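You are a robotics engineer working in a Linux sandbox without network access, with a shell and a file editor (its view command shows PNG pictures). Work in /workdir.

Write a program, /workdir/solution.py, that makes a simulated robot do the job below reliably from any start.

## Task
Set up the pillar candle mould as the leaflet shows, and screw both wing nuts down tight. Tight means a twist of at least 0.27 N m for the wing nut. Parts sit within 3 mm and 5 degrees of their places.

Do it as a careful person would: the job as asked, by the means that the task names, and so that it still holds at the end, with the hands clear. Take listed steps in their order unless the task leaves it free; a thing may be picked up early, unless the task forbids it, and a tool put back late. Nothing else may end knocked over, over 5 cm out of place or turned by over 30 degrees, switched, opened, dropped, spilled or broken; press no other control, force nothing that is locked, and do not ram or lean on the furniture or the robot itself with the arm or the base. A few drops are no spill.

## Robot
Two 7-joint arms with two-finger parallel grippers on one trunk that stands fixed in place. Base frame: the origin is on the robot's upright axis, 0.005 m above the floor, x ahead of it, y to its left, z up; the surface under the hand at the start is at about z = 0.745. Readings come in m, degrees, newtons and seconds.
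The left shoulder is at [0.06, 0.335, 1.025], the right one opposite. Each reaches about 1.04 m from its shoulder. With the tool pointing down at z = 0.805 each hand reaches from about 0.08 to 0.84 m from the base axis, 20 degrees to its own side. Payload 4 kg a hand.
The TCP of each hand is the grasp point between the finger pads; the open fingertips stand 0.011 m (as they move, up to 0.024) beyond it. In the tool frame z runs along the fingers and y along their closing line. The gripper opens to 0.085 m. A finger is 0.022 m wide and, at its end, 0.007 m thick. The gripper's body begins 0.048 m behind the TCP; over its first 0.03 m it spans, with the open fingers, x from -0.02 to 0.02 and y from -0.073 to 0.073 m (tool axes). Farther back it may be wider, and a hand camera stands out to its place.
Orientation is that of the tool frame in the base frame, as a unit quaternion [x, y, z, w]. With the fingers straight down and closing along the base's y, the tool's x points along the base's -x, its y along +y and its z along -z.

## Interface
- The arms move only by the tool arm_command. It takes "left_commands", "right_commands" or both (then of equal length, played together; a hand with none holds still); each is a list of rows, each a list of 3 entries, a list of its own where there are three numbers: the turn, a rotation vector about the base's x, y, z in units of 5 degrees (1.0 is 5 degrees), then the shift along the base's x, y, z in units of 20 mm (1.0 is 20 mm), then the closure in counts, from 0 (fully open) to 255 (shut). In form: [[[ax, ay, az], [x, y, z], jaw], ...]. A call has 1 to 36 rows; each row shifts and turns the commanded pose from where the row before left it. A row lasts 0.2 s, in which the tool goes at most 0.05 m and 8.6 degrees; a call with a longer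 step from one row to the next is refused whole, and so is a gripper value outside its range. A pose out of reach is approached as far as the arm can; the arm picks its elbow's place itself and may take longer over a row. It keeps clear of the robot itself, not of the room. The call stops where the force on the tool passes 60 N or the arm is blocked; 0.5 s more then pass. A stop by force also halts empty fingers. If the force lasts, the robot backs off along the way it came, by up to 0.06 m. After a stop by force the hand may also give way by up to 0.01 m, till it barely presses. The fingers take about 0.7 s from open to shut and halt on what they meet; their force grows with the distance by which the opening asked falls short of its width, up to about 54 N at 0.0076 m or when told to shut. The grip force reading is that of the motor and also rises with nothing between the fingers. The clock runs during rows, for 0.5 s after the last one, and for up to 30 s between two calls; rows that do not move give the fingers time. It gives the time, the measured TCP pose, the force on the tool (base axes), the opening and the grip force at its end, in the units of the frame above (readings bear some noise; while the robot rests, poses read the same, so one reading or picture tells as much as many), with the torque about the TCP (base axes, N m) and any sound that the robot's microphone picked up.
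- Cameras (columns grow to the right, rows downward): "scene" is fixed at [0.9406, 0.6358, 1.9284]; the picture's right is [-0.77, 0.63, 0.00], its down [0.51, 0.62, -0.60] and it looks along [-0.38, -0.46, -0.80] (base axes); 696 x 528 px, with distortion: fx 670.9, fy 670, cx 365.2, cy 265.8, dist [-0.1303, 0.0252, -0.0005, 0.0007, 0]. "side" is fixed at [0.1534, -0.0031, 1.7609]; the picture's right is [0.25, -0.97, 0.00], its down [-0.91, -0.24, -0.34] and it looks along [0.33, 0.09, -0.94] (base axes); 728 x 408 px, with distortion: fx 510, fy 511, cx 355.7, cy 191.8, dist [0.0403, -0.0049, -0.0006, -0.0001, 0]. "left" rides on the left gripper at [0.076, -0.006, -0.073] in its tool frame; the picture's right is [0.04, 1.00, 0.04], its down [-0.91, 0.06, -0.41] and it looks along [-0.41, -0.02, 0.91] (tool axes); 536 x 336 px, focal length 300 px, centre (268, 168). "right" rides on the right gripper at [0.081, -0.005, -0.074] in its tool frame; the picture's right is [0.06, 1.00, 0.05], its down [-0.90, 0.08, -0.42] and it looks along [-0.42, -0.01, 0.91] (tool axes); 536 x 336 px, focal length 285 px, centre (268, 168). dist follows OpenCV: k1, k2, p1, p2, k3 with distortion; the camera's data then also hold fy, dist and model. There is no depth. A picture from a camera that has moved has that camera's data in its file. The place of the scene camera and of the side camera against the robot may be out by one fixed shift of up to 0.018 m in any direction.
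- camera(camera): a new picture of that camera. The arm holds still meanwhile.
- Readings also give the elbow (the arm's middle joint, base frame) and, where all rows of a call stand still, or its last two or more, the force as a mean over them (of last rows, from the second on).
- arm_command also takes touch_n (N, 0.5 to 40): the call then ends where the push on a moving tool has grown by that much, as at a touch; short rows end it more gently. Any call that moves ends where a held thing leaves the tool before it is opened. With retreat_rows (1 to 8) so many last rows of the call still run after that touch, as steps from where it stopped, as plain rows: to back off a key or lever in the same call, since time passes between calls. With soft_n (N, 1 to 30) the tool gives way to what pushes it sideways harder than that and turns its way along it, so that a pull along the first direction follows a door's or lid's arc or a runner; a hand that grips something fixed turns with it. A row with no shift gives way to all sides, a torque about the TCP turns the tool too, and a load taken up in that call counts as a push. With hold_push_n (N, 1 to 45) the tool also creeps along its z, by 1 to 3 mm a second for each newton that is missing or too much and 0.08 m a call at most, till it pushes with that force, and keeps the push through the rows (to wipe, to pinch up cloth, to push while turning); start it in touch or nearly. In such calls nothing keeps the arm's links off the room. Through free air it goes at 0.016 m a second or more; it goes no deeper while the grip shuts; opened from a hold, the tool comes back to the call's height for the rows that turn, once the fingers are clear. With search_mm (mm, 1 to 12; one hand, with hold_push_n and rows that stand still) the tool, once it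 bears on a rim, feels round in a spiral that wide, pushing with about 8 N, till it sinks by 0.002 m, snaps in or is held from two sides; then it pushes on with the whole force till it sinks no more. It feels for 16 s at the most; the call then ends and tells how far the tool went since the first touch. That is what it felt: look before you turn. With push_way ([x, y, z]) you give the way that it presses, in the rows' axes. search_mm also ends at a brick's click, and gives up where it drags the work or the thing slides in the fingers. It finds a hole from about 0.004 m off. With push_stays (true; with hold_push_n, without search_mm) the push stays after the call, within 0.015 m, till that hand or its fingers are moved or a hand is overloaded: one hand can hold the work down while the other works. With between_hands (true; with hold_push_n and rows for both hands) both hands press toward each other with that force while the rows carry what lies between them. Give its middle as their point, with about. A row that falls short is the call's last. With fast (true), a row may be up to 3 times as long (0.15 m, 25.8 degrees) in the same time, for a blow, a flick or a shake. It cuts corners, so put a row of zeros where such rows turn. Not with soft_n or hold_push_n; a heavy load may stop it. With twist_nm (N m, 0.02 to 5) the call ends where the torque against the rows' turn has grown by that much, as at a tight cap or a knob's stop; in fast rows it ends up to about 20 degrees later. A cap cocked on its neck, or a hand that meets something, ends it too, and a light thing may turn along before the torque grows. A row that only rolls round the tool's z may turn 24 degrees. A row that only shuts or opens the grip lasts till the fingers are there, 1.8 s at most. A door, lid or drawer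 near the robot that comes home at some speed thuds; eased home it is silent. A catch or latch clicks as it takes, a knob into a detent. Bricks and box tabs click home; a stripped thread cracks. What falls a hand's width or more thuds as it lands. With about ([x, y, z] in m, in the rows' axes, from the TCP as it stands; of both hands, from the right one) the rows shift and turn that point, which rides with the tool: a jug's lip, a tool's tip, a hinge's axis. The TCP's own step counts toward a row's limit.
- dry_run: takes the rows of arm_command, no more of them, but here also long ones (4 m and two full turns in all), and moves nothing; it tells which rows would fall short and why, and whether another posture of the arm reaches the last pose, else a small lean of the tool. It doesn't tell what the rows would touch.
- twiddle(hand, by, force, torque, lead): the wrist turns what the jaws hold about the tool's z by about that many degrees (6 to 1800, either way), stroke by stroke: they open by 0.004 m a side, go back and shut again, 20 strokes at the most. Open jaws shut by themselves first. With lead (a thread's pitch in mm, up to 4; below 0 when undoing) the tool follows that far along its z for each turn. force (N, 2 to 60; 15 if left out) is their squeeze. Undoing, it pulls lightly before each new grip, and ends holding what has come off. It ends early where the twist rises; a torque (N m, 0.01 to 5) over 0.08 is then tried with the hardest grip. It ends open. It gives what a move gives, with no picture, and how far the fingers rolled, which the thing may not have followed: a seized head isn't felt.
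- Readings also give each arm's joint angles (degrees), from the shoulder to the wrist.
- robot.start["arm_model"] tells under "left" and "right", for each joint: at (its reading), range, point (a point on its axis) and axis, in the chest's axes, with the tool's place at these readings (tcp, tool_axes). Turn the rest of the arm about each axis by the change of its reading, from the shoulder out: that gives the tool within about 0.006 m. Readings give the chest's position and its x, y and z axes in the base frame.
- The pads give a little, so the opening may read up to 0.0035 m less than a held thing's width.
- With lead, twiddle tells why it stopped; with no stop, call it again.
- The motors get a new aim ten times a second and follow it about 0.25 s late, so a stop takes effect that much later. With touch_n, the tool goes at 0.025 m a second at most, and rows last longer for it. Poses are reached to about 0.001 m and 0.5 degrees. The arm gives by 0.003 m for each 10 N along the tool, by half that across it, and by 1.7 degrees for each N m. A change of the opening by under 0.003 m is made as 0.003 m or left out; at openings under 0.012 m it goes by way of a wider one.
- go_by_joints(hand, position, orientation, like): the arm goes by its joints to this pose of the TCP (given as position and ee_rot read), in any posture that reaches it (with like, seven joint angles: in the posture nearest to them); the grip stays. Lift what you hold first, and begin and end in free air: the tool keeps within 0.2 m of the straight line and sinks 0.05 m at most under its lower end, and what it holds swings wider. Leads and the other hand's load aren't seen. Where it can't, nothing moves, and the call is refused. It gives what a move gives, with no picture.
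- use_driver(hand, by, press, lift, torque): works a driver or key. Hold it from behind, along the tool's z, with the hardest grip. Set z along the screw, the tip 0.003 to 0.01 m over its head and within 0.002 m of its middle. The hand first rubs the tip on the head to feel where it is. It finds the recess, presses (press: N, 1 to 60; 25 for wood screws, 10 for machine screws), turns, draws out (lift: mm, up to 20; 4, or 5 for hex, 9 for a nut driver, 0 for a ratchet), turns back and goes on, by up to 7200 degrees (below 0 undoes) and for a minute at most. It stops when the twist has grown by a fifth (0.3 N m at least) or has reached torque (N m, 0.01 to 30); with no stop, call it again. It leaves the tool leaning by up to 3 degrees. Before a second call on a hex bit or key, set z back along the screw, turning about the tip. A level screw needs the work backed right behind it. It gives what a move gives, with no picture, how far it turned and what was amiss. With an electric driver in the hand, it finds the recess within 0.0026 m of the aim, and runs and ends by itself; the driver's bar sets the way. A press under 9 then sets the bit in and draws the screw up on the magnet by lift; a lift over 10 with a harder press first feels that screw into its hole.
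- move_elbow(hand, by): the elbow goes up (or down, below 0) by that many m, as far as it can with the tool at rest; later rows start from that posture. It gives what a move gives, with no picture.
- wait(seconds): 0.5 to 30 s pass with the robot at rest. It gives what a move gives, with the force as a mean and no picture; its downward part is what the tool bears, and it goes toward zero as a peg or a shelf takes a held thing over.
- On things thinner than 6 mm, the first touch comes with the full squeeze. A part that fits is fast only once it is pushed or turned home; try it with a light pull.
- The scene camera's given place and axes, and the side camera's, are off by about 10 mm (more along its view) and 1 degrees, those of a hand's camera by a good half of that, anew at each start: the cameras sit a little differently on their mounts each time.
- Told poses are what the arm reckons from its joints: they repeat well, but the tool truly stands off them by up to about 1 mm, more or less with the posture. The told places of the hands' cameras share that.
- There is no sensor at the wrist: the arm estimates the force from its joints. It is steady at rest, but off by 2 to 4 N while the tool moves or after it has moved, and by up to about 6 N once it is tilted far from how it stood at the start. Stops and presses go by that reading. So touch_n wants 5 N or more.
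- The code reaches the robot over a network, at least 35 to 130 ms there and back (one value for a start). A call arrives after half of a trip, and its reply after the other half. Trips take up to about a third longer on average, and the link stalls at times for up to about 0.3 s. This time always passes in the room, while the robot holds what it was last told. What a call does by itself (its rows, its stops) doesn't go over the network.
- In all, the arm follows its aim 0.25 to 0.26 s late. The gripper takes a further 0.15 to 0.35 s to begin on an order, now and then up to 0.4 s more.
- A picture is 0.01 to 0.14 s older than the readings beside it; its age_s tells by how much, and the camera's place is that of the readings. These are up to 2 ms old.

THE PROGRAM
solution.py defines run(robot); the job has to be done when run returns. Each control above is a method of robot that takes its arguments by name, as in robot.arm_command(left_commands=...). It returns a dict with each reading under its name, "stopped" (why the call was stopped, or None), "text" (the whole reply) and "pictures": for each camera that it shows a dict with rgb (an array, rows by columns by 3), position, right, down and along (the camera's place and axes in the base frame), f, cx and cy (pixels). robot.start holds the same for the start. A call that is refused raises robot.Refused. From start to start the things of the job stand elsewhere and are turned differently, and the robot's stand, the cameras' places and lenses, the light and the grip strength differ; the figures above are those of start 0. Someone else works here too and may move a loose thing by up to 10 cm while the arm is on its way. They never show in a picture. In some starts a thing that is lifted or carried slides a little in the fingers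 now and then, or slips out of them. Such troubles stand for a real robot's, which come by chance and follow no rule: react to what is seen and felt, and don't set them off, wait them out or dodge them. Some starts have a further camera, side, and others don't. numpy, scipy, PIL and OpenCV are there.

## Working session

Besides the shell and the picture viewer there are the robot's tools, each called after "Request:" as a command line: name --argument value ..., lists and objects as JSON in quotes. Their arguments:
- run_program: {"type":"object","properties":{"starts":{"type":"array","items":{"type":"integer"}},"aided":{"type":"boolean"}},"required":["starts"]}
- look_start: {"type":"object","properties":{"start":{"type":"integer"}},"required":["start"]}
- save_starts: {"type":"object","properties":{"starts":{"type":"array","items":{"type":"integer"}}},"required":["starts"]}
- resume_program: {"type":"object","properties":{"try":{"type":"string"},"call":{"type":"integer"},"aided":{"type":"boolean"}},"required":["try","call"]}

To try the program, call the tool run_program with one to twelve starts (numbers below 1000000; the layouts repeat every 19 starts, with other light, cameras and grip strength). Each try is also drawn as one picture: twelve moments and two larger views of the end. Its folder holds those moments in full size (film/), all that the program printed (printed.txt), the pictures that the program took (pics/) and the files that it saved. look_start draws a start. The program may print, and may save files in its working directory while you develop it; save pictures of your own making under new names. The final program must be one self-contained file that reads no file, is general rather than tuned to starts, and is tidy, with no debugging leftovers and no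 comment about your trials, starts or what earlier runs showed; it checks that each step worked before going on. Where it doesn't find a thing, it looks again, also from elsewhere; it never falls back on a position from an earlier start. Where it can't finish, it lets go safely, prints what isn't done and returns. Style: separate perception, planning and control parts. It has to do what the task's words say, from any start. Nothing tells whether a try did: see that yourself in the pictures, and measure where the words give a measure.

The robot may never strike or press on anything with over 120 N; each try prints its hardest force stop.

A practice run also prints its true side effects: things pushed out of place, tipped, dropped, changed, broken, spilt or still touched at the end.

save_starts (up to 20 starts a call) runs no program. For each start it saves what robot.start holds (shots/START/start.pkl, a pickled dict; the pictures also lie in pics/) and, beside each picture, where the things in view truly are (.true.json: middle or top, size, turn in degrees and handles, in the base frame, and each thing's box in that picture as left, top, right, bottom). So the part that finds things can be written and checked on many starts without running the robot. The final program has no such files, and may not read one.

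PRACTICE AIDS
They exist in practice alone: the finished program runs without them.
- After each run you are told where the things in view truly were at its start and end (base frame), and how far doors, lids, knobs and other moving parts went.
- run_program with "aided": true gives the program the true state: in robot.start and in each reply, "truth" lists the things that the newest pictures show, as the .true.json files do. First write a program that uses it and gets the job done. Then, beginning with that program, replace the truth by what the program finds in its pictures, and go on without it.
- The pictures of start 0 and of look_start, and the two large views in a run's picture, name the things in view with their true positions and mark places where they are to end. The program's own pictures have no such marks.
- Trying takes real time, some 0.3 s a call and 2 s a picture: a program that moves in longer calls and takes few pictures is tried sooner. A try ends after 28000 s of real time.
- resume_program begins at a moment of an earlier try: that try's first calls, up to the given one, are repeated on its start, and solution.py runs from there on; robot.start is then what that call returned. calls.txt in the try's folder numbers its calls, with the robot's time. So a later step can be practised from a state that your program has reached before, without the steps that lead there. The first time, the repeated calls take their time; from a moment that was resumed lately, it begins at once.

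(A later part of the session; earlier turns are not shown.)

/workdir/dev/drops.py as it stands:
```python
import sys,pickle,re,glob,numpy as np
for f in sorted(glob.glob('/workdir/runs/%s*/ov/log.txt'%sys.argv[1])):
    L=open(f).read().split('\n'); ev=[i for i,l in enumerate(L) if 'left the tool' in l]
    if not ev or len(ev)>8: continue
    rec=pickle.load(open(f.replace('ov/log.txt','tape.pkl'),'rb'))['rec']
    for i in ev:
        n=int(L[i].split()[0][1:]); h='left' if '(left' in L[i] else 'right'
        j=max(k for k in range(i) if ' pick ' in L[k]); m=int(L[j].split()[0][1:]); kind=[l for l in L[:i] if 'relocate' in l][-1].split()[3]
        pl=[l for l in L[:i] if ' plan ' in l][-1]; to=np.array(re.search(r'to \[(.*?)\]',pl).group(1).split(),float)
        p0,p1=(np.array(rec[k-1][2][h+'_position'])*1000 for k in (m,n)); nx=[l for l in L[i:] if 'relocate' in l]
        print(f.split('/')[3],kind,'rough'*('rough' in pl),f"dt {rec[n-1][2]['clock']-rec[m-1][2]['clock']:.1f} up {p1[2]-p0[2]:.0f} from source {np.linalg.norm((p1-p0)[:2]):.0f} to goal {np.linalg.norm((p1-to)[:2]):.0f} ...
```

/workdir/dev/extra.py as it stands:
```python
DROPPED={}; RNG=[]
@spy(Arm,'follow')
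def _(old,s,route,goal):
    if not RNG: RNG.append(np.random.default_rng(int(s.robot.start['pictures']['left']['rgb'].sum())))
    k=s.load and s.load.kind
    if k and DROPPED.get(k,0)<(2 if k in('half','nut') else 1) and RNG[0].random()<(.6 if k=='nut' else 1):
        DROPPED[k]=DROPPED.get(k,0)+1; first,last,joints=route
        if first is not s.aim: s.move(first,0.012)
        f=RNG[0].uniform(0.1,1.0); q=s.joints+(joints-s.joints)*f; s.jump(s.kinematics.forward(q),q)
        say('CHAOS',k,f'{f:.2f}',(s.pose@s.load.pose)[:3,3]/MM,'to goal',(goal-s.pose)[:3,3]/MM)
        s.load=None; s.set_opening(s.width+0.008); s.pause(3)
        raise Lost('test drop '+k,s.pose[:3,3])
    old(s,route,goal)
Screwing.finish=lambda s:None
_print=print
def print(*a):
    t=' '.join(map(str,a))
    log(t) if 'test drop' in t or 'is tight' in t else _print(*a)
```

Request:
run_program --starts '[57,58,59,60,62,65,67,69,70,71,73,75]' --aided true

```text
start 57: the program ran to its end; ended at 963 s after 580 calls; force stops 0; side effects: mould band on the floor; mould pin was dropped, not set down; mould half was dropped, not set down; picture: runs/027_start57/film.png
truly, at the start (base frame, m): mould base middle [0.547, -0.068, 0.808], turned 105.0 degrees; wick pin middle [0.474, 0.194, 0.813], turned -152.0 degrees; mould half middle [0.492, 0.377, 0.804], turned 47.0 degrees; mould half middle [0.557, 0.354, 0.804], turned -4.0 degrees; clamp band middle [0.49, -0.258, 0.767], turned 121.0 degrees; top bar middle [0.698, -0.285, 0.77], turned 48.0 degrees; wing nut middle [0.535, -0.189, 0.762], turned -172.0 degrees; wing nut middle [0.627, -0.182, 0.762], turned 124.0 degrees; mould clamp board middle [0.612, -0.299, 0.755], turned -88.0 degrees; mould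 half board middle [0.59, 0.278, 0.751], turned -94.0 degrees
truly, at the end (base frame, m): mould base middle [0.547, -0.068, 0.808], turned 105.0 degrees; wick pin middle [0.547, -0.068, 0.809], turned -158.0 degrees; mould half middle [0.55, -0.081, 0.804], turned -75.0 degrees; mould half middle [0.543, -0.055, 0.804], turned 105.0 degrees; clamp band middle [0.269, 0.241, 0.006], turned 56.0 degrees; top bar middle [0.698, -0.285, 0.77], turned 48.0 degrees; wing nut middle [0.535, -0.189, 0.762], turned -172.0 degrees; wing nut middle [0.627, -0.182, 0.762], turned 124.0 degrees
#376 Setback: the band is not where it was thought to be.
#483 Setback: the band is not where it was thought to be.
#578 Giving up: no band is to be found.
#580 Not done: placing a band, placing a bar, placing a nut, placing a nut, tightening a nut, tightening a nut.

start 58: the program ran to its end; ended at 1536 s after 938 calls; force stops 0; side effects: mould yoke was dropped, not set down; mould half was dropped, not set down; mould half was dropped, not set down; picture: runs/027_start58/film.png
truly, at the start (base frame, m): mould base middle [0.517, -0.042, 0.814], turned -172.0 degrees; wick pin middle [0.644, 0.299, 0.818], turned 12.0 degrees; mould half middle [0.42, 0.143, 0.81], turned 108.0 degrees; mould half middle [0.646, 0.2, 0.81], turned 118.0 degrees; clamp band middle [0.376, -0.263, 0.773], turned -147.0 degrees; top bar middle [0.575, -0.351, 0.775], turned -85.0 degrees; wing nut middle [0.501, -0.445, 0.768], turned 140.0 degrees; wing nut middle [0.442, -0.384, 0.768], turned -98.0 degrees; mould clamp board middle [0.49, -0.358, 0.76], turned -85.0 degrees; mould half board middle [0.551, 0.225, 0.756], turned -107.0 degrees; mould leaflet middle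 [0.782, -0.105, 0.883], turned -96.0 degrees
truly, at the end (base frame, m): mould base middle [0.517, -0.041, 0.814], turned -172.0 degrees; wick pin middle [0.517, -0.041, 0.816], turned -170.0 degrees; mould half middle [0.531, -0.039, 0.811], turned 8.0 degrees; mould half middle [0.504, -0.043, 0.811], turned -172.0 degrees; clamp band middle [0.517, -0.041, 0.817], turned -172.0 degrees; top bar middle [0.517, -0.041, 0.865], turned -172.0 degrees; wing nut middle [0.577, -0.033, 0.886], turned 30.0 degrees; wing nut middle [0.457, -0.05, 0.886], turned -44.0 degrees
#437 Setback: the band is not where it was thought to be.
#553 Setback: the band is not where it was thought to be.
#938 The mould is set up and both wing nuts are tight.

start 59: the program ran to its end; ended at 2244 s after 1263 calls; force stops 0; side effects: mould half was dropped, not set down; mould half was dropped, not set down; picture: runs/027_start59/film.png
truly, at the start (base frame, m): mould base middle [0.551, 0.136, 0.812], turned -145.0 degrees; wick pin middle [0.53, 0.468, 0.816], turned 166.0 degrees; mould half middle [0.392, 0.373, 0.807], turned 97.0 degrees; mould half middle [0.542, 0.337, 0.807], turned 140.0 degrees; clamp band middle [0.446, -0.133, 0.77], turned 146.0 degrees; top bar middle [0.627, -0.139, 0.772], turned -90.0 degrees; wing nut middle [0.456, -0.25, 0.765], turned -106.0 degrees; wing nut middle [0.533, -0.252, 0.765], turned 70.0 degrees; mould half board middle [0.48, 0.45, 0.753], turned -84.0 degrees; mould clamp board middle [0.546, -0.139, 0.758], turned -90.0 degrees; mould leaflet middle [0.783, 0.179, 0.881], turned -83.0 degrees
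truly, at the end (base frame, m): mould base middle [0.551, 0.136, 0.812], turned -145.0 degrees; wick pin middle [0.551, 0.136, 0.813], turned -79.0 degrees; mould half middle [0.242, 1.111, 0.112], turned -117.0 degrees; mould half middle [0.54, 0.128, 0.808], turned -144.0 degrees; clamp band middle [0.446, -0.133, 0.77], turned 146.0 degrees; top bar middle [0.627, -0.139, 0.772], turned -90.0 degrees; wing nut middle [0.456, -0.25, 0.765], turned -106.0 degrees; wing nut middle [0.533, -0.252, 0.765], turned 70.0 degrees
#263 Setback: there is no clear way.
#390 Setback: the half is not where it was thought to be.
#482 Setback: the half is not where it was thought to be.
#531 Setback: the half is not where it was thought to be.
#623 Setback: the half is not where it was thought to be.
#718 Setback: the half is not where it was thought to be.
#811 Setback: the half is not where it was thought to be.
#902 Setback: the half is not where it was thought to be.
#994 Setback: the half is not where it was thought to be.
#1092 Setback: there is no way to grip the half.
#1182 Setback: there is no way to grip the half.
#1261 Setback: no camera can get there.
#1261 Setback: no camera can get there.
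#1261 Setback: no camera can get there.
#1261 Setback: no camera can get there.
#1261 Setback: no camera can get there.
#1261 Setback: no camera can get there.
#1261 Setback: no camera can get there.
#1261 Giving up: too many tries have failed.
#1263 Not done: placing a half, placing a band, placing a bar, placing a nut, placing a nut, tightening a nut, tightening a nut.

start 60: the program ran to its end; ended at 755 s after 502 calls; force stops 0; side effects: none; picture: runs/027_start60/film.png
truly, at the start (base frame, m): mould base middle [0.544, -0.131, 0.819], turned 72.0 degrees; wick pin middle [0.659, 0.142, 0.824], turned 87.0 degrees; mould half middle [0.533, 0.188, 0.815], turned 35.0 degrees; mould half middle [0.501, 0.105, 0.815], turned -120.0 degrees; clamp band middle [0.417, -0.278, 0.779], turned 124.0 degrees; top bar middle [0.579, -0.395, 0.782], turned 42.0 degrees; wing nut middle [0.632, -0.434, 0.774], turned 94.0 degrees; wing nut middle [0.515, -0.395, 0.774], turned -23.0 degrees; mould clamp board middle [0.512, -0.379, 0.767], turned -108.0 degrees; mould half board middle [0.566, 0.188, 0.762], turned -110.0 degrees
truly, at the end (base frame, m): mould base middle [0.544, -0.131, 0.819], turned 72.0 degrees; wick pin middle [0.56, -0.106, 0.832], turned 53.0 degrees; mould half middle [0.533, 0.188, 0.815], turned 35.0 degrees; mould half middle [0.501, 0.105, 0.815], turned -120.0 degrees; clamp band middle [0.417, -0.278, 0.779], turned 124.0 degrees; top bar middle [0.579, -0.395, 0.782], turned 42.0 degrees; wing nut middle [0.632, -0.434, 0.774], turned 94.0 degrees; wing nut middle [0.515, -0.395, 0.774], turned -23.0 degrees
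#94 Setback: the pin is not where it was thought to be.
#113 Setback: the pin is not where it was thought to be.
#221 Setback: the pin is not where it was thought to be.
#332 Setback: the pin is not where it was thought to be.
#403 Setback: the pin is not where it was thought to be.
#500 Giving up: no pin is to be found.
#502 Not done: placing a pin, placing a half, placing a half, placing a band, placing a bar, placing a nut, placing a nut, tightening a nut, tightening a nut.

start 62: the program ran to its end; ended at 1888 s after 1301 calls; force stops 0; side effects: mould half was dropped, not set down; picture: runs/027_start62/film.png
truly, at the start (base frame, m): mould base middle [0.64, 0.13, 0.805], turned 149.0 degrees; wick pin middle [0.462, 0.272, 0.81], turned 93.0 degrees; mould half middle [0.57, 0.487, 0.802], turned -93.0 degrees; mould half middle [0.503, 0.374, 0.802], turned -168.0 degrees; clamp band middle [0.466, -0.118, 0.765], turned -22.0 degrees; top bar middle [0.68, -0.136, 0.768], turned -94.0 degrees; wing nut middle [0.637, -0.256, 0.761], turned -5.0 degrees; wing nut middle [0.576, -0.118, 0.761], turned -130.0 degrees; mould half board middle [0.54, 0.401, 0.749], turned -80.0 degrees; mould clamp board middle [0.601, -0.13, 0.753], turned -94.0 degrees
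truly, at the end (base frame, m): mould base middle [0.64, 0.13, 0.805], turned 149.0 degrees; wick pin middle [0.684, 0.086, 0.761], turned 178.0 degrees; mould half middle [0.625, 0.329, 0.802], turned -148.0 degrees; mould half middle [0.663, 0.054, 0.769], turned -99.0 degrees; clamp band middle [0.466, -0.118, 0.765], turned -22.0 degrees; top bar middle [0.68, -0.136, 0.768], turned -94.0 degrees; wing nut middle [0.637, -0.256, 0.761], turned -5.0 degrees; wing nut middle [0.576, -0.118, 0.761], turned -130.0 degrees; mould half board middle [0.54, 0.401, 0.749], turned -80.0 degrees; mould leaflet middle [0.872, 0.152, 0.876], turned -85.0 degrees
#239 Setback: there is no way to grip the pin.
#271 Setback: the pin is not where it was thought to be.
#356 Setback: the pin is not where it was thought to be.
#394 Setback: there is no way to grip the pin.
#455 Setback: the pin is not where it was thought to be.
#540 Setback: the pin is not where it was thought to be.
#626 Setback: the pin is not where it was thought to be.
#703 Setback: there is no way to grip the pin.
#766 Setback: the pin is not where it was thought to be.
#850 Setback: there is no way to grip the pin.
#936 Setback: the pin is not where it was thought to be.
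#955 Setback: the pin is not where it was thought to be.
#1017 Setback: the pin is not where it was thought to be.
#1100 Setback: the pin is not where it was thought to be.
#1182 Setback: there is no way to grip the pin.
#1268 Setback: the pin is not where it was thought to be.
#1301 CRASH RuntimeError('too many calls')

start 65: the program ran to its end; ended at 1216 s after 756 calls; force stops 0; side effects: mould band was dropped, not set down; mould pin was dropped, not set down; mould half was dropped, not set down; picture: runs/027_start65/film.png
truly, at the start (base frame, m): mould base middle [0.518, -0.137, 0.822], turned 160.0 degrees; wick pin middle [0.557, 0.172, 0.827], turned 50.0 degrees; mould half middle [0.565, 0.061, 0.818], turned -48.0 degrees; mould half middle [0.432, 0.245, 0.818], turned -98.0 degrees; clamp band middle [0.352, -0.443, 0.781], turned 147.0 degrees; top bar middle [0.559, -0.368, 0.784], turned 86.0 degrees; wing nut middle [0.443, -0.288, 0.776], turned -143.0 degrees; wing nut middle [0.424, -0.411, 0.776], turned -134.0 degrees; mould clamp board middle [0.47, -0.393, 0.768], turned -72.0 degrees; mould half board middle [0.464, 0.148, 0.764], turned -82.0 degrees; mould leaflet middle [0.751, -0.119, 0.891], turned -91.0 degrees
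truly, at the end (base frame, m): mould base middle [0.519, -0.138, 0.822], turned 160.0 degrees; wick pin middle [0.519, -0.138, 0.824], turned 35.0 degrees; mould half middle [0.532, -0.142, 0.819], turned -20.0 degrees; mould half middle [0.506, -0.133, 0.819], turned 161.0 degrees; clamp band middle [0.519, -0.138, 0.825], turned 160.0 degrees; top bar middle [0.519, -0.138, 0.873], turned -20.0 degrees; wing nut middle [0.462, -0.118, 0.894], turned 28.0 degrees; wing nut middle [0.576, -0.158, 0.894], turned 18.0 degrees; black bag middle [0.188, 0.714, 0.957], its own corners [[0.053, 0.52, 0.957], [0.316, 0.516, 0.959], [0.323, 0.916, 0.956], [0.059, 0.92, 0.956]], 100% lying open; mould clamp board middle [0.47, -0.393, 0.768], turned -72.0 degrees
#128 Setback: the part left the fingers.
#465 Setback: the bar is not where it was thought to be.
#756 The mould is set up and both wing nuts are tight.

start 67: the program ran to its end; ended at 494 s after 295 calls; force stops 0; side effects: mould pin was dropped, not set down; picture: runs/027_start67/film.png
truly, at the start (base frame, m): mould base middle [0.441, -0.041, 0.815], turned -100.0 degrees; wick pin middle [0.396, 0.144, 0.82], turned -162.0 degrees; mould half middle [0.521, 0.188, 0.81], turned -33.0 degrees; mould half middle [0.567, 0.322, 0.81], turned 44.0 degrees; clamp band middle [0.396, -0.226, 0.769], turned 133.0 degrees; top bar middle [0.5, -0.344, 0.769], turned 24.0 degrees; wing nut middle [0.433, -0.469, 0.764], turned -2.0 degrees; wing nut middle [0.516, -0.239, 0.763], turned -90.0 degrees; mould clamp board middle [0.43, -0.355, 0.757], turned -99.0 degrees; mould half board middle [0.472, 0.222, 0.754], turned -105.0 degrees; mould leaflet middle [0.716, -0.101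, 0.881], turned -92.0 degrees
truly, at the end (base frame, m): mould base middle [0.441, -0.041, 0.815], turned -100.0 degrees; wick pin middle [0.394, -0.001, 0.76], turned 162.0 degrees; mould half middle [0.521, 0.188, 0.81], turned -33.0 degrees; mould half middle [0.567, 0.322, 0.81], turned 44.0 degrees; clamp band middle [0.396, -0.226, 0.769], turned 133.0 degrees; top bar middle [0.5, -0.344, 0.769], turned 24.0 degrees; wing nut middle [0.433, -0.469, 0.764], turned -2.0 degrees; wing nut middle [0.516, -0.239, 0.763], turned -90.0 degrees; mould clamp board middle [0.43, -0.355, 0.757], turned -99.0 degrees
#186 Setback: the pin is not where it was thought to be.
#293 Giving up: no pin is to be found.
#295 Not done: placing a pin, placing a half, placing a half, placing a band, placing a bar, placing a nut, placing a nut, tightening a nut, tightening a nut.

start 69: the program ran to its end; ended at 2070 s after 1301 calls; force stops 0; side effects: mould nut on the floor; mould yoke was dropped, not set down; mould half was dropped, not set down; mould half was dropped, not set down; picture: runs/027_start69/film.png
truly, at the start (base frame, m): mould base middle [0.581, -0.038, 0.82], turned 15.0 degrees; wick pin middle [0.659, 0.268, 0.825], turned 163.0 degrees; mould half middle [0.563, 0.327, 0.816], turned -63.0 degrees; mould half middle [0.531, 0.268, 0.816], turned 14.0 degrees; clamp band middle [0.558, -0.218, 0.78], turned 127.0 degrees; top bar middle [0.632, -0.333, 0.779], turned -39.0 degrees; wing nut middle [0.437, -0.416, 0.776], turned -11.0 degrees; wing nut middle [0.458, -0.221, 0.775], turned -17.0 degrees; mould clamp board middle [0.567, -0.323, 0.768], turned -98.0 degrees; mould half board middle [0.654, 0.272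, 0.764], turned -98.0 degrees
truly, at the end (base frame, m): mould base middle [0.581, -0.038, 0.82], turned 15.0 degrees; wick pin middle [0.581, -0.037, 0.821], turned 127.0 degrees; mould half middle [0.569, -0.041, 0.817], turned -165.0 degrees; mould half middle [0.594, -0.034, 0.817], turned 15.0 degrees; clamp band middle [0.581, -0.038, 0.822], turned 16.0 degrees; top bar middle [0.581, -0.038, 0.868], turned 15.0 degrees; wing nut middle [0.525, -0.053, 0.89], turned -149.0 degrees; wing nut middle [0.525, -0.085, 0.015], turned 70.0 degrees; mould half board middle [0.654, 0.272, 0.764], turned -98.0 degrees; mould leaflet middle [0.872, -0.067, 0.891], turned -96.0 degrees
#169 Setback: the pin is not where it was thought to be.
#378 Setback: the part left the fingers.
#566 Setback: the part left the fingers.
#579 Setback: there is no way to grip the nut.
#675 Setback: the nut is no longer where it was.
#690 Setback: the nut is not where it was thought to be.
#706 Setback: the nut is not where it was thought to be.
#953 Setback: the nut is not where it was thought to be.
#1041 Setback: the nut is not where it was thought to be.
#1140 Setback: the nut is not where it was thought to be.
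#1232 Setback: the nut is not where it was thought to be.
#1301 CRASH RuntimeError('too many calls')

start 70: the program ran to its end; ended at 670 s after 418 calls; force stops 0; side effects: mould half was dropped, not set down; mould half was dropped, not set down; mould pin was dropped, not set down; picture: runs/027_start70/film.png
truly, at the start (base frame, m): mould base middle [0.524, -0.129, 0.821], turned -99.0 degrees; wick pin middle [0.53, 0.095, 0.826], turned 24.0 degrees; mould half middle [0.482, 0.238, 0.817], turned 143.0 degrees; mould half middle [0.391, 0.107, 0.817], turned -132.0 degrees; clamp band middle [0.391, -0.379, 0.78], turned -65.0 degrees; top bar middle [0.587, -0.368, 0.782], turned -86.0 degrees; wing nut middle [0.382, -0.286, 0.775], turned 63.0 degrees; wing nut middle [0.484, -0.518, 0.765], turned 173.0 degrees; mould clamp board middle [0.507, -0.374, 0.768], turned -86.0 degrees; mould half board middle [0.514, 0.143, 0.764], turned -97.0 degrees
truly, at the end (base frame, m): mould base middle [0.524, -0.129, 0.821], turned -99.0 degrees; wick pin middle [0.524, -0.129, 0.823], turned -3.0 degrees; mould half middle [0.522, -0.142, 0.818], turned -99.0 degrees; mould half middle [0.527, -0.116, 0.818], turned 81.0 degrees; clamp band middle [0.518, -0.169, 0.802], turned -99.0 degrees; top bar middle [0.587, -0.368, 0.782], turned -86.0 degrees; wing nut middle [0.382, -0.286, 0.775], turned 63.0 degrees; wing nut middle [0.484, -0.518, 0.765], turned 173.0 degrees; black bag middle [0.257, 0.709, 0.957], its own corners [[0.116, 0.52, 0.957], [0.378, 0.507, 0.96], [0.398, 0.906, 0.957], [0.135, 0.919, 0.957]], 100% lying open
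#416 Giving up: no band is to be found.
#418 Not done: placing a band, placing a bar, placing a nut, placing a nut, tightening a nut, tightening a nut.

start 71: the program ran to its end; ended at 1482 s after 890 calls; force stops 0; side effects: mould half was dropped, not set down; mould half was dropped, not set down; mould band was dropped, not set down; mould yoke was dropped, not set down; picture: runs/027_start71/film.png
truly, at the start (base frame, m): mould base middle [0.525, 0.068, 0.812], turned -46.0 degrees; wick pin middle [0.576, 0.431, 0.816], turned 77.0 degrees; mould half middle [0.677, 0.355, 0.807], turned 179.0 degrees; mould half middle [0.457, 0.396, 0.807], turned 154.0 degrees; clamp band middle [0.437, -0.279, 0.766], turned 35.0 degrees; top bar middle [0.637, -0.217, 0.768], turned -77.0 degrees; wing nut middle [0.45, -0.099, 0.751], turned -17.0 degrees; wing nut middle [0.604, -0.101, 0.761], turned -163.0 degrees; mould clamp board middle [0.554, -0.236, 0.754], turned -77.0 degrees; mould half board middle [0.555, 0.345, 0.75], turned -84.0 degrees
truly, at the end (base frame, m): mould base middle [0.516, 0.059, 0.812], turned -40.0 degrees; wick pin middle [0.516, 0.059, 0.813], turned 61.0 degrees; mould half middle [0.527, 0.05, 0.808], turned -40.0 degrees; mould half middle [0.505, 0.068, 0.808], turned 140.0 degrees; clamp band middle [0.516, 0.059, 0.814], turned -40.0 degrees; top bar middle [0.516, 0.06, 0.864], turned 140.0 degrees; wing nut middle [0.565, 0.019, 0.887], turned -32.0 degrees; wing nut middle [0.467, 0.1, 0.887], turned -134.0 degrees
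#97 Setback: the part left the fingers.
#161 Setback: the pin is not where it was thought to be.
#325 Setback: the part left the fingers.
#473 Setback: the part left the fingers.
#502 Setback: the part left the fingers.
#591 Setback: the fingers did not get the bar.
#824 Setback: the part left the fingers.
#890 The mould is set up and both wing nuts are tight.

start 73: the program ran to its end; ended at 1871 s after 1301 calls; force stops 0; side effects: mould half is still touched; mould half was dropped, not set down; mould half was dropped, not set down; picture: runs/027_start73/film.png
truly, at the start (base frame, m): mould base middle [0.591, -0.095, 0.808], turned 166.0 degrees; wick pin middle [0.772, 0.284, 0.813], turned 131.0 degrees; mould half middle [0.763, 0.098, 0.804], turned 169.0 degrees; mould half middle [0.654, 0.142, 0.804], turned 157.0 degrees; clamp band middle [0.518, -0.292, 0.764], turned -142.0 degrees; top bar middle [0.708, -0.322, 0.766], turned 95.0 degrees; wing nut middle [0.626, -0.395, 0.76], turned 115.0 degrees; wing nut middle [0.666, -0.397, 0.759], turned -111.0 degrees; mould clamp board middle [0.635, -0.335, 0.752], turned -90.0 degrees; mould half board middle [0.663, 0.192, 0.749], turned -97.0 degrees
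truly, at the end (base frame, m): mould base middle [0.591, -0.095, 0.808], turned 165.0 degrees; wick pin middle [0.591, -0.095, 0.809], turned 117.0 degrees; mould half middle [0.705, 0.144, 0.804], turned -120.0 degrees; mould half middle [0.589, -0.095, 0.804], turned -13.0 degrees; clamp band middle [0.518, -0.292, 0.764], turned -142.0 degrees; top bar middle [0.708, -0.322, 0.766], turned 95.0 degrees; wing nut middle [0.626, -0.395, 0.76], turned 115.0 degrees; wing nut middle [0.666, -0.397, 0.759], turned -111.0 degrees; mould half board middle [0.663, 0.192, 0.749], turned -97.0 degrees; mould leaflet middle [0.917, -0.096, 0.875], turned -93.0 degrees
#190 Setback: the half is no longer where it was.
#382 Setback: the half does not go into its seat.
#441 Setback: the half does not go into its seat.
#500 Setback: the half does not go into its seat.
#559 Setback: the half does not go into its seat.
#619 Setback: the half does not go into its seat.
#678 Setback: the half does not go into its seat.
#738 Setback: the half does not go into its seat.
#798 Setback: the half does not go into its seat.
#857 Setback: the half does not go into its seat.
#917 Setback: the half does not go into its seat.
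#977 Setback: the half does not go into its seat.
#1037 Setback: the half does not go into its seat.
#1097 Setback: the half does not go into its seat.
#1156 Setback: the half does not go into its seat.
#1216 Setback: the half does not go into its seat.
#1275 Setback: the half does not go into its seat.
#1301 CRASH RuntimeError('too many calls')

start 75: the program ran to its end; ended at 1044 s after 660 calls; force stops 0; side effects: mould half was dropped, not set down; mould yoke was dropped, not set down; mould half was dropped, not set down; picture: runs/027_start75/film.png
truly, at the start (base frame, m): mould base middle [0.525, -0.014, 0.81], turned 53.0 degrees; wick pin middle [0.403, 0.179, 0.816], turned -38.0 degrees; mould half middle [0.438, 0.329, 0.807], turned 116.0 degrees; mould half middle [0.565, 0.189, 0.807], turned -168.0 degrees; clamp band middle [0.445, -0.448, 0.767], turned -23.0 degrees; top bar middle [0.645, -0.313, 0.774], turned -91.0 degrees; wing nut middle [0.524, -0.455, 0.755], turned -98.0 degrees; wing nut middle [0.549, -0.334, 0.766], turned -171.0 degrees; mould clamp board middle [0.559, -0.311, 0.759], turned -91.0 degrees; mould leaflet middle [0.815, -0.025, 0.881], turned -84.0 degrees; mould half board middle [0.5, 0.29, 0.754], turned -92.0 degrees
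truly, at the end (base frame, m): mould base middle [0.525, -0.013, 0.81], turned 54.0 degrees; wick pin middle [0.524, -0.013, 0.812], turned -31.0 degrees; mould half middle [0.517, -0.024, 0.807], turned -126.0 degrees; mould half middle [0.533, -0.003, 0.807], turned 54.0 degrees; clamp band middle [0.525, -0.013, 0.813], turned 53.0 degrees; top bar middle [0.525, -0.013, 0.859], turned 54.0 degrees; wing nut middle [0.559, 0.034, 0.88], turned -144.0 degrees; wing nut middle [0.49, -0.06, 0.881], turned -148.0 degrees
#249 Setback: the part left the fingers.
#660 The mould is set up and both wing nuts are tight.
```

```bash
cd /workdir; python3 dev/drops.py 027; for s in 57 59 60 62 67 69 70 73; do echo .. $s; grep CHAOS runs/027_start$s/ov/log.txt | tail -2 | cut -c1-120; done; sed -n '/CHAOS half/,$p' runs/027_start73/ov/log.txt | grep "seat\|CHAOS\|stock\|Setb" | head -24 | cut -c1-170
```

```text
027_start65 half  dt 1.8 up 71 from source 1 to goal 204 t0/0
027_start69 band  dt 1.6 up 53 from source 2 to goal 203 t0/0
027_start69 nut rough dt 113.8 up 14 from source 170 to goal 88 t98/97
027_start71 pin  dt 3.5 up 39 from source 298 to goal 16 t100/0
027_start71 half  dt 3.5 up 158 from source 1 to goal 12 t0/0
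027_start71 band  dt 2.7 up 113 from source 0 to goal 317 t0/0
027_start71 band  dt 7.2 up 147 from source 180 to goal 138 t0
027_start71 nut  dt 1.8 up 63 from source 1 to goal 63 t97/97
027_start75 half  dt 2.1 up 83 from source 1 to goal 203 t0/0
.. 57
#165 293s CHAOS half 0.12 [544.4 350.9 777.3] to goal [4.3 -30.3 -6.2]
#266 457s CHAOS band 0.94 [545.5 -78.5 896.3] to goal [1. 10.7 -38.3]
.. 59
#193 328s CHAOS half 1.00 [548.1 134. 900.2] to goal [-0.2 -0.4 -125.4]
#264 452s CHAOS half 0.41 [316.3 300.5 946.2] to goal [66.4 53.9 -170.3]
.. 60
#69 130s CHAOS pin 0.89 [565.4 -102.1 908.9] to goal [-21.2 -28.6 -127.2]
.. 62
#161 274s CHAOS half 0.47 [634.4 336.1 873.2] to goal [3.1 -190.9 -104.3]
#189 310s CHAOS half 0.99 [636.7 134.4 894.8] to goal [0.8 -3.6 -125.9]
.. 67
#68 136s CHAOS pin 0.29 [417.7 92.8 902.3] to goal [23.8 -134.6 -126.8]
.. 69
#501 749s CHAOS nut 0.52 [389.5 -285.3 794.3] to goal [79.8 50.3 -7.7]
#806 1276s CHAOS nut 0.32 [600.1 -298.3 827.8] to goal [-83.3 -61.4 -33.2]
.. 70
#161 270s CHAOS half 0.35 [546.7 122.6 919.1] to goal [-14. -249.8 -134.]
#327 541s CHAOS band 0.98 [523.2 -135.9 908.4] to goal [1.7 6.2 -35.8]
.. 73
#134 230s CHAOS half 0.35 [652.6 56.6 894.] to goal [-66.2 -151.8 -125.]
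#162 266s CHAOS half 0.35 [722.4 9.6 896.1] to goal [-130.7 -104.5 -126.1]
#134 230s CHAOS half 0.35 [652.6 56.6 894.] to goal [-66.2 -151.8 -125.]
Setback: test drop half.
#145 242s stock ['half [591.3 6.6] t86']
#151 250s plan left w49.5 lean 7>7 seat 0 to [590.7 -94.2 754.2] t0 0s
#162 266s CHAOS half 0.35 [722.4 9.6 896.1] to goal [-130.7 -104.5 -126.1]
Setback: test drop half.
#173 280s stock ['half [769.2 -108.5] t90']
#184 300s plan left rough w50.5 lean 19>19 seat None to [623.5 204.3 781.8] t86 1s
Setback: the half is no longer where it was.
#201 334s seat False half 0.43 [0.6 -67.7 -43.4] err [0.3 -26.1 0.7] t86/86 mould True 0.80 [-0.3 1. 0.5] -0.1 err [0. -0.3 -0.9] pin 0.84
#201 334s plan left rough w50.4 lean 3>3 seat None to [623.8 204.2 781.9] t87 1s
#226 373s plan left w49.5 lean 37>53 seat None to [610. 162.9 754.] t0 1s
#252 427s plan left w49.5 lean 0>0 seat 1 to [591.4 -95.4 754.6] t0 0s
#278 468s seat True half 0.82 [-0. -0.1 0.3] err [0. -1.1 0.6] t0/0 mould True 0.84 [-0.4 -0.1 0.4] -0.0 err [0.3 -0.5 -0.7] pin 0.73
A half is in its seat.
#286 483s plan right w49.5 lean 7>8 seat None to [792.8 -64.7 742.5] t90 2s
#311 525s plan left w49.5 lean 44>45 seat None to [706.9 158. 754.] t0 2s
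#339 581s plan left w49.5 lean 0>0 seat 0 to [590.9 -95.4 754.8] t0 0s
Setback: the half does not go into its seat.
#398 659s plan left w49.5 lean 0>0 seat 0 to [590.8 -95.7 754.5] t0 0s
Setback: the half does not go into its seat.
#457 742s plan left w49.5 lean 0>0 seat 0 to [591.6 -96.1 754.4] t0 0s
Setback: the half does not go into its seat.
#516 823s plan left w49.5 lean 0>0 seat 0 to [591.3 -95.8 754.5] t0 0s
```

```bash
cd /workdir; ls; ls dev dev/src; wc -l dev/src/*.py; cat dev/mk.sh; cat dev/src/f1_ways.py
```

```text
dev
pics
runs
shots
solution.py
start0
view
dev:
cal
calls.py
chaos.py
dims.json
dims.py
drops.py
ed.py
ex1.py
ex2.py
ex3.py
ex4.py
exlib.py
extra.py
gather.py
gather2.py
hook.py
lib0.py
load.py
mk.sh
mont.py
nutturn.py
ortho.py
par.sh
replay.py
smoke.py
src
strokes.sh
truth.py
truthlib.py

dev/src:
a_geometry.py
b_shape.py
c_parts.py
d1_fit.py
d2_table.py
d3_find.py
d4_scene.py
e_kinematics.py
f1_ways.py
f2_grasps.py
g_arm.py
h1_crew.py
h2_handling.py
i_job.py
    92 dev/src/a_geometry.py
   137 dev/src/b_shape.py
   217 dev/src/c_parts.py
   261 dev/src/d1_fit.py
   127 dev/src/d2_table.py
   168 dev/src/d3_find.py
   197 dev/src/d4_scene.py
    95 dev/src/e_kinematics.py
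    84 dev/src/f1_ways.py
   224 dev/src/f2_grasps.py
   145 dev/src/g_arm.py
   105 dev/src/h1_crew.py
   215 dev/src/h2_handling.py
   152 dev/src/i_job.py
  2219 total
#!/bin/bash
# mk.sh [plain | resume-try calls]
cd /workdir; cat dev/src/*.py > solution.py
if [ "$1" != plain ]; then
  cat dev/hook.py >> solution.py
  if [ -n "$1" ]; then echo "RESUME=('$1',$2)" >> solution.py; else echo "RESUME=None" >> solution.py; fi
  [ -f dev/extra.py ] && cat dev/extra.py >> solution.py
fi
python3 -c "exec(open('solution.py').read())" && wc -l solution.py
DOWN = turn(Y, 180)


def hand_is_clear(tool, width, bodies, margin, load=None):
    return not (touches(fingers(width), tool, bodies, margin) or touches(PALM, tool, bodies, margin + 3 * MM)
                or (load and touches(load.shape, tool @ load.pose, bodies, margin)))


def between(start, end, share):
    """A pose on the straight way from start to end."""
    return start @ nudge(twist_of(inverse(start) @ end) * share)


def line_is_clear(start, end, width, bodies, margin, load=None):
    count = int(apart(start, end)[0] / 0.015) + 1
    return all(hand_is_clear(between(start, end, (i + 1) / count), width, bodies, margin, load) for i in range(count))


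def within_reach(kinematics, tool):
    """The pose, leant toward the shoulder as little as the arm needs to reach it; None if no lean will do."""
    axis = unit(np.cross(tool[:3, 3] - kinematics.shoulder, Z))
    leant = [about(tool[:3, 3], turn(axis, angle)) @ tool for angle in (0, 2, 5, 9, 15, 24)]
    reached = np.isfinite(kinematics.solve(leant)[1])
    return leant[reached.argmax()] if reached.any() else None


def find_route(arm, goal, bodies):
    """The lowest clear way to the goal: straight up to one pose, by the joints to another, straight down."""
    kinematics = arm.kinematics
    posture = kinematics.solve([goal], arm.joints)[0][0]
    for level in np.arange(min(arm.aim[2, 3], goal[2, 3]), 1.25, 0.02):
        first, last = (pose if pose[2, 3] >= level else within_reach(kinematics, shift(Z * (level - pose[2, 3])) @ pose)
                       for pose in (arm.aim, goal))
        if first is None or last is None:
            break
        begin = arm.joints if first is arm.aim else kinematics.solve([first], arm.joints, stride=5)[0][0]
        end = posture if last is goal else kinematics.solve([last], posture, stride=5)[0][0]
        way = np.linspace(begin, end, int(abs(end - begin).max() / 2.5) + 3)
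        if all(hand_is_clear(kinematics.forward(joints), arm.width, bodies, 12 * MM, arm.load) for joints in way):
            if last is goal or line_is_clear(goal, last, arm.width, bodies, 0.5 * MM, arm.load):
                return first, last, end
    return None


@lru_cache(maxsize=None)
def viewing_attitudes():
    leans = [np.eye(4)] + [turn(heading(way), lean) for lean in (20, 40) for way in range(0, 360, 45)]
    return np.array([lean @ turn(Z, roll) @ DOWN for lean in leans for roll in range(0, 360, 30)])


def viewpoints(arm, target, distance, slant, bodies, earlier=(), asides=(-0.4, 0, 0.4), marks=None):
    """Clear tool poses, best first, from which the camera sees the target at about this distance and slant.

    They differ from the earlier views. The asides tell how far off the picture's middle the target may
    lie, and the marks are points that should not be hidden.
    """
    mount, tools, costs = arm.mount.pose, [], []
    for aside, stretch in itertools.product(asides, (1, 1.3, 1.7)):
        tool = viewing_attitudes().copy()
        ray = tool[:, :3, :3] @ mount[:3, :3] @ unit(np.array([aside, -0.1, 1]))
        tool[:, :3, 3] = target - ray * distance * stretch - tool[:, :3, :3] @ mount[:3, 3]
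        cost = ((np.degrees(np.arccos(-ray[:, 2])) - slant) / 15) ** 2 + 5 * (stretch - 1) + abs(aside) / 4
        for view in earlier:
            parallax = np.degrees(np.arccos(np.clip(ray @ unit(target - view.pose[:3, 3]), -1, 1)))
            cost += 8 * np.clip(1 - parallax / 50, 0, 1) ** 2
        tools.append(tool)
        costs.append(cost)
    tools, costs = np.concatenate(tools), np.concatenate(costs)
    costs += arm.kinematics.solve(tools, arm.joints, stride=60)[1]
    marks = target[None] if marks is None else marks
    queue = sorted((cost, False, i) for i, cost in enumerate(costs) if np.isfinite(cost))
    while queue:
        cost, checked, i = heapq.heappop(queue)
        if checked:
            yield tools[i]
        elif hand_is_clear(tools[i], arm.width, bodies, 16 * MM, arm.load):
            eye, hidden = (tools[i] @ mount)[:3, 3], np.zeros(len(marks), bool)
            for body in bodies:
                local = inverse(body.pose)
                if body.shape.distance(apply(local, marks), MM) > -MM / 2:
                    hidden |= body.shape.hides(apply(local, eye), apply(local, marks), -2 * MM)
            heapq.heappush(queue, (cost + 8 * hidden.mean(), True, i))
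```

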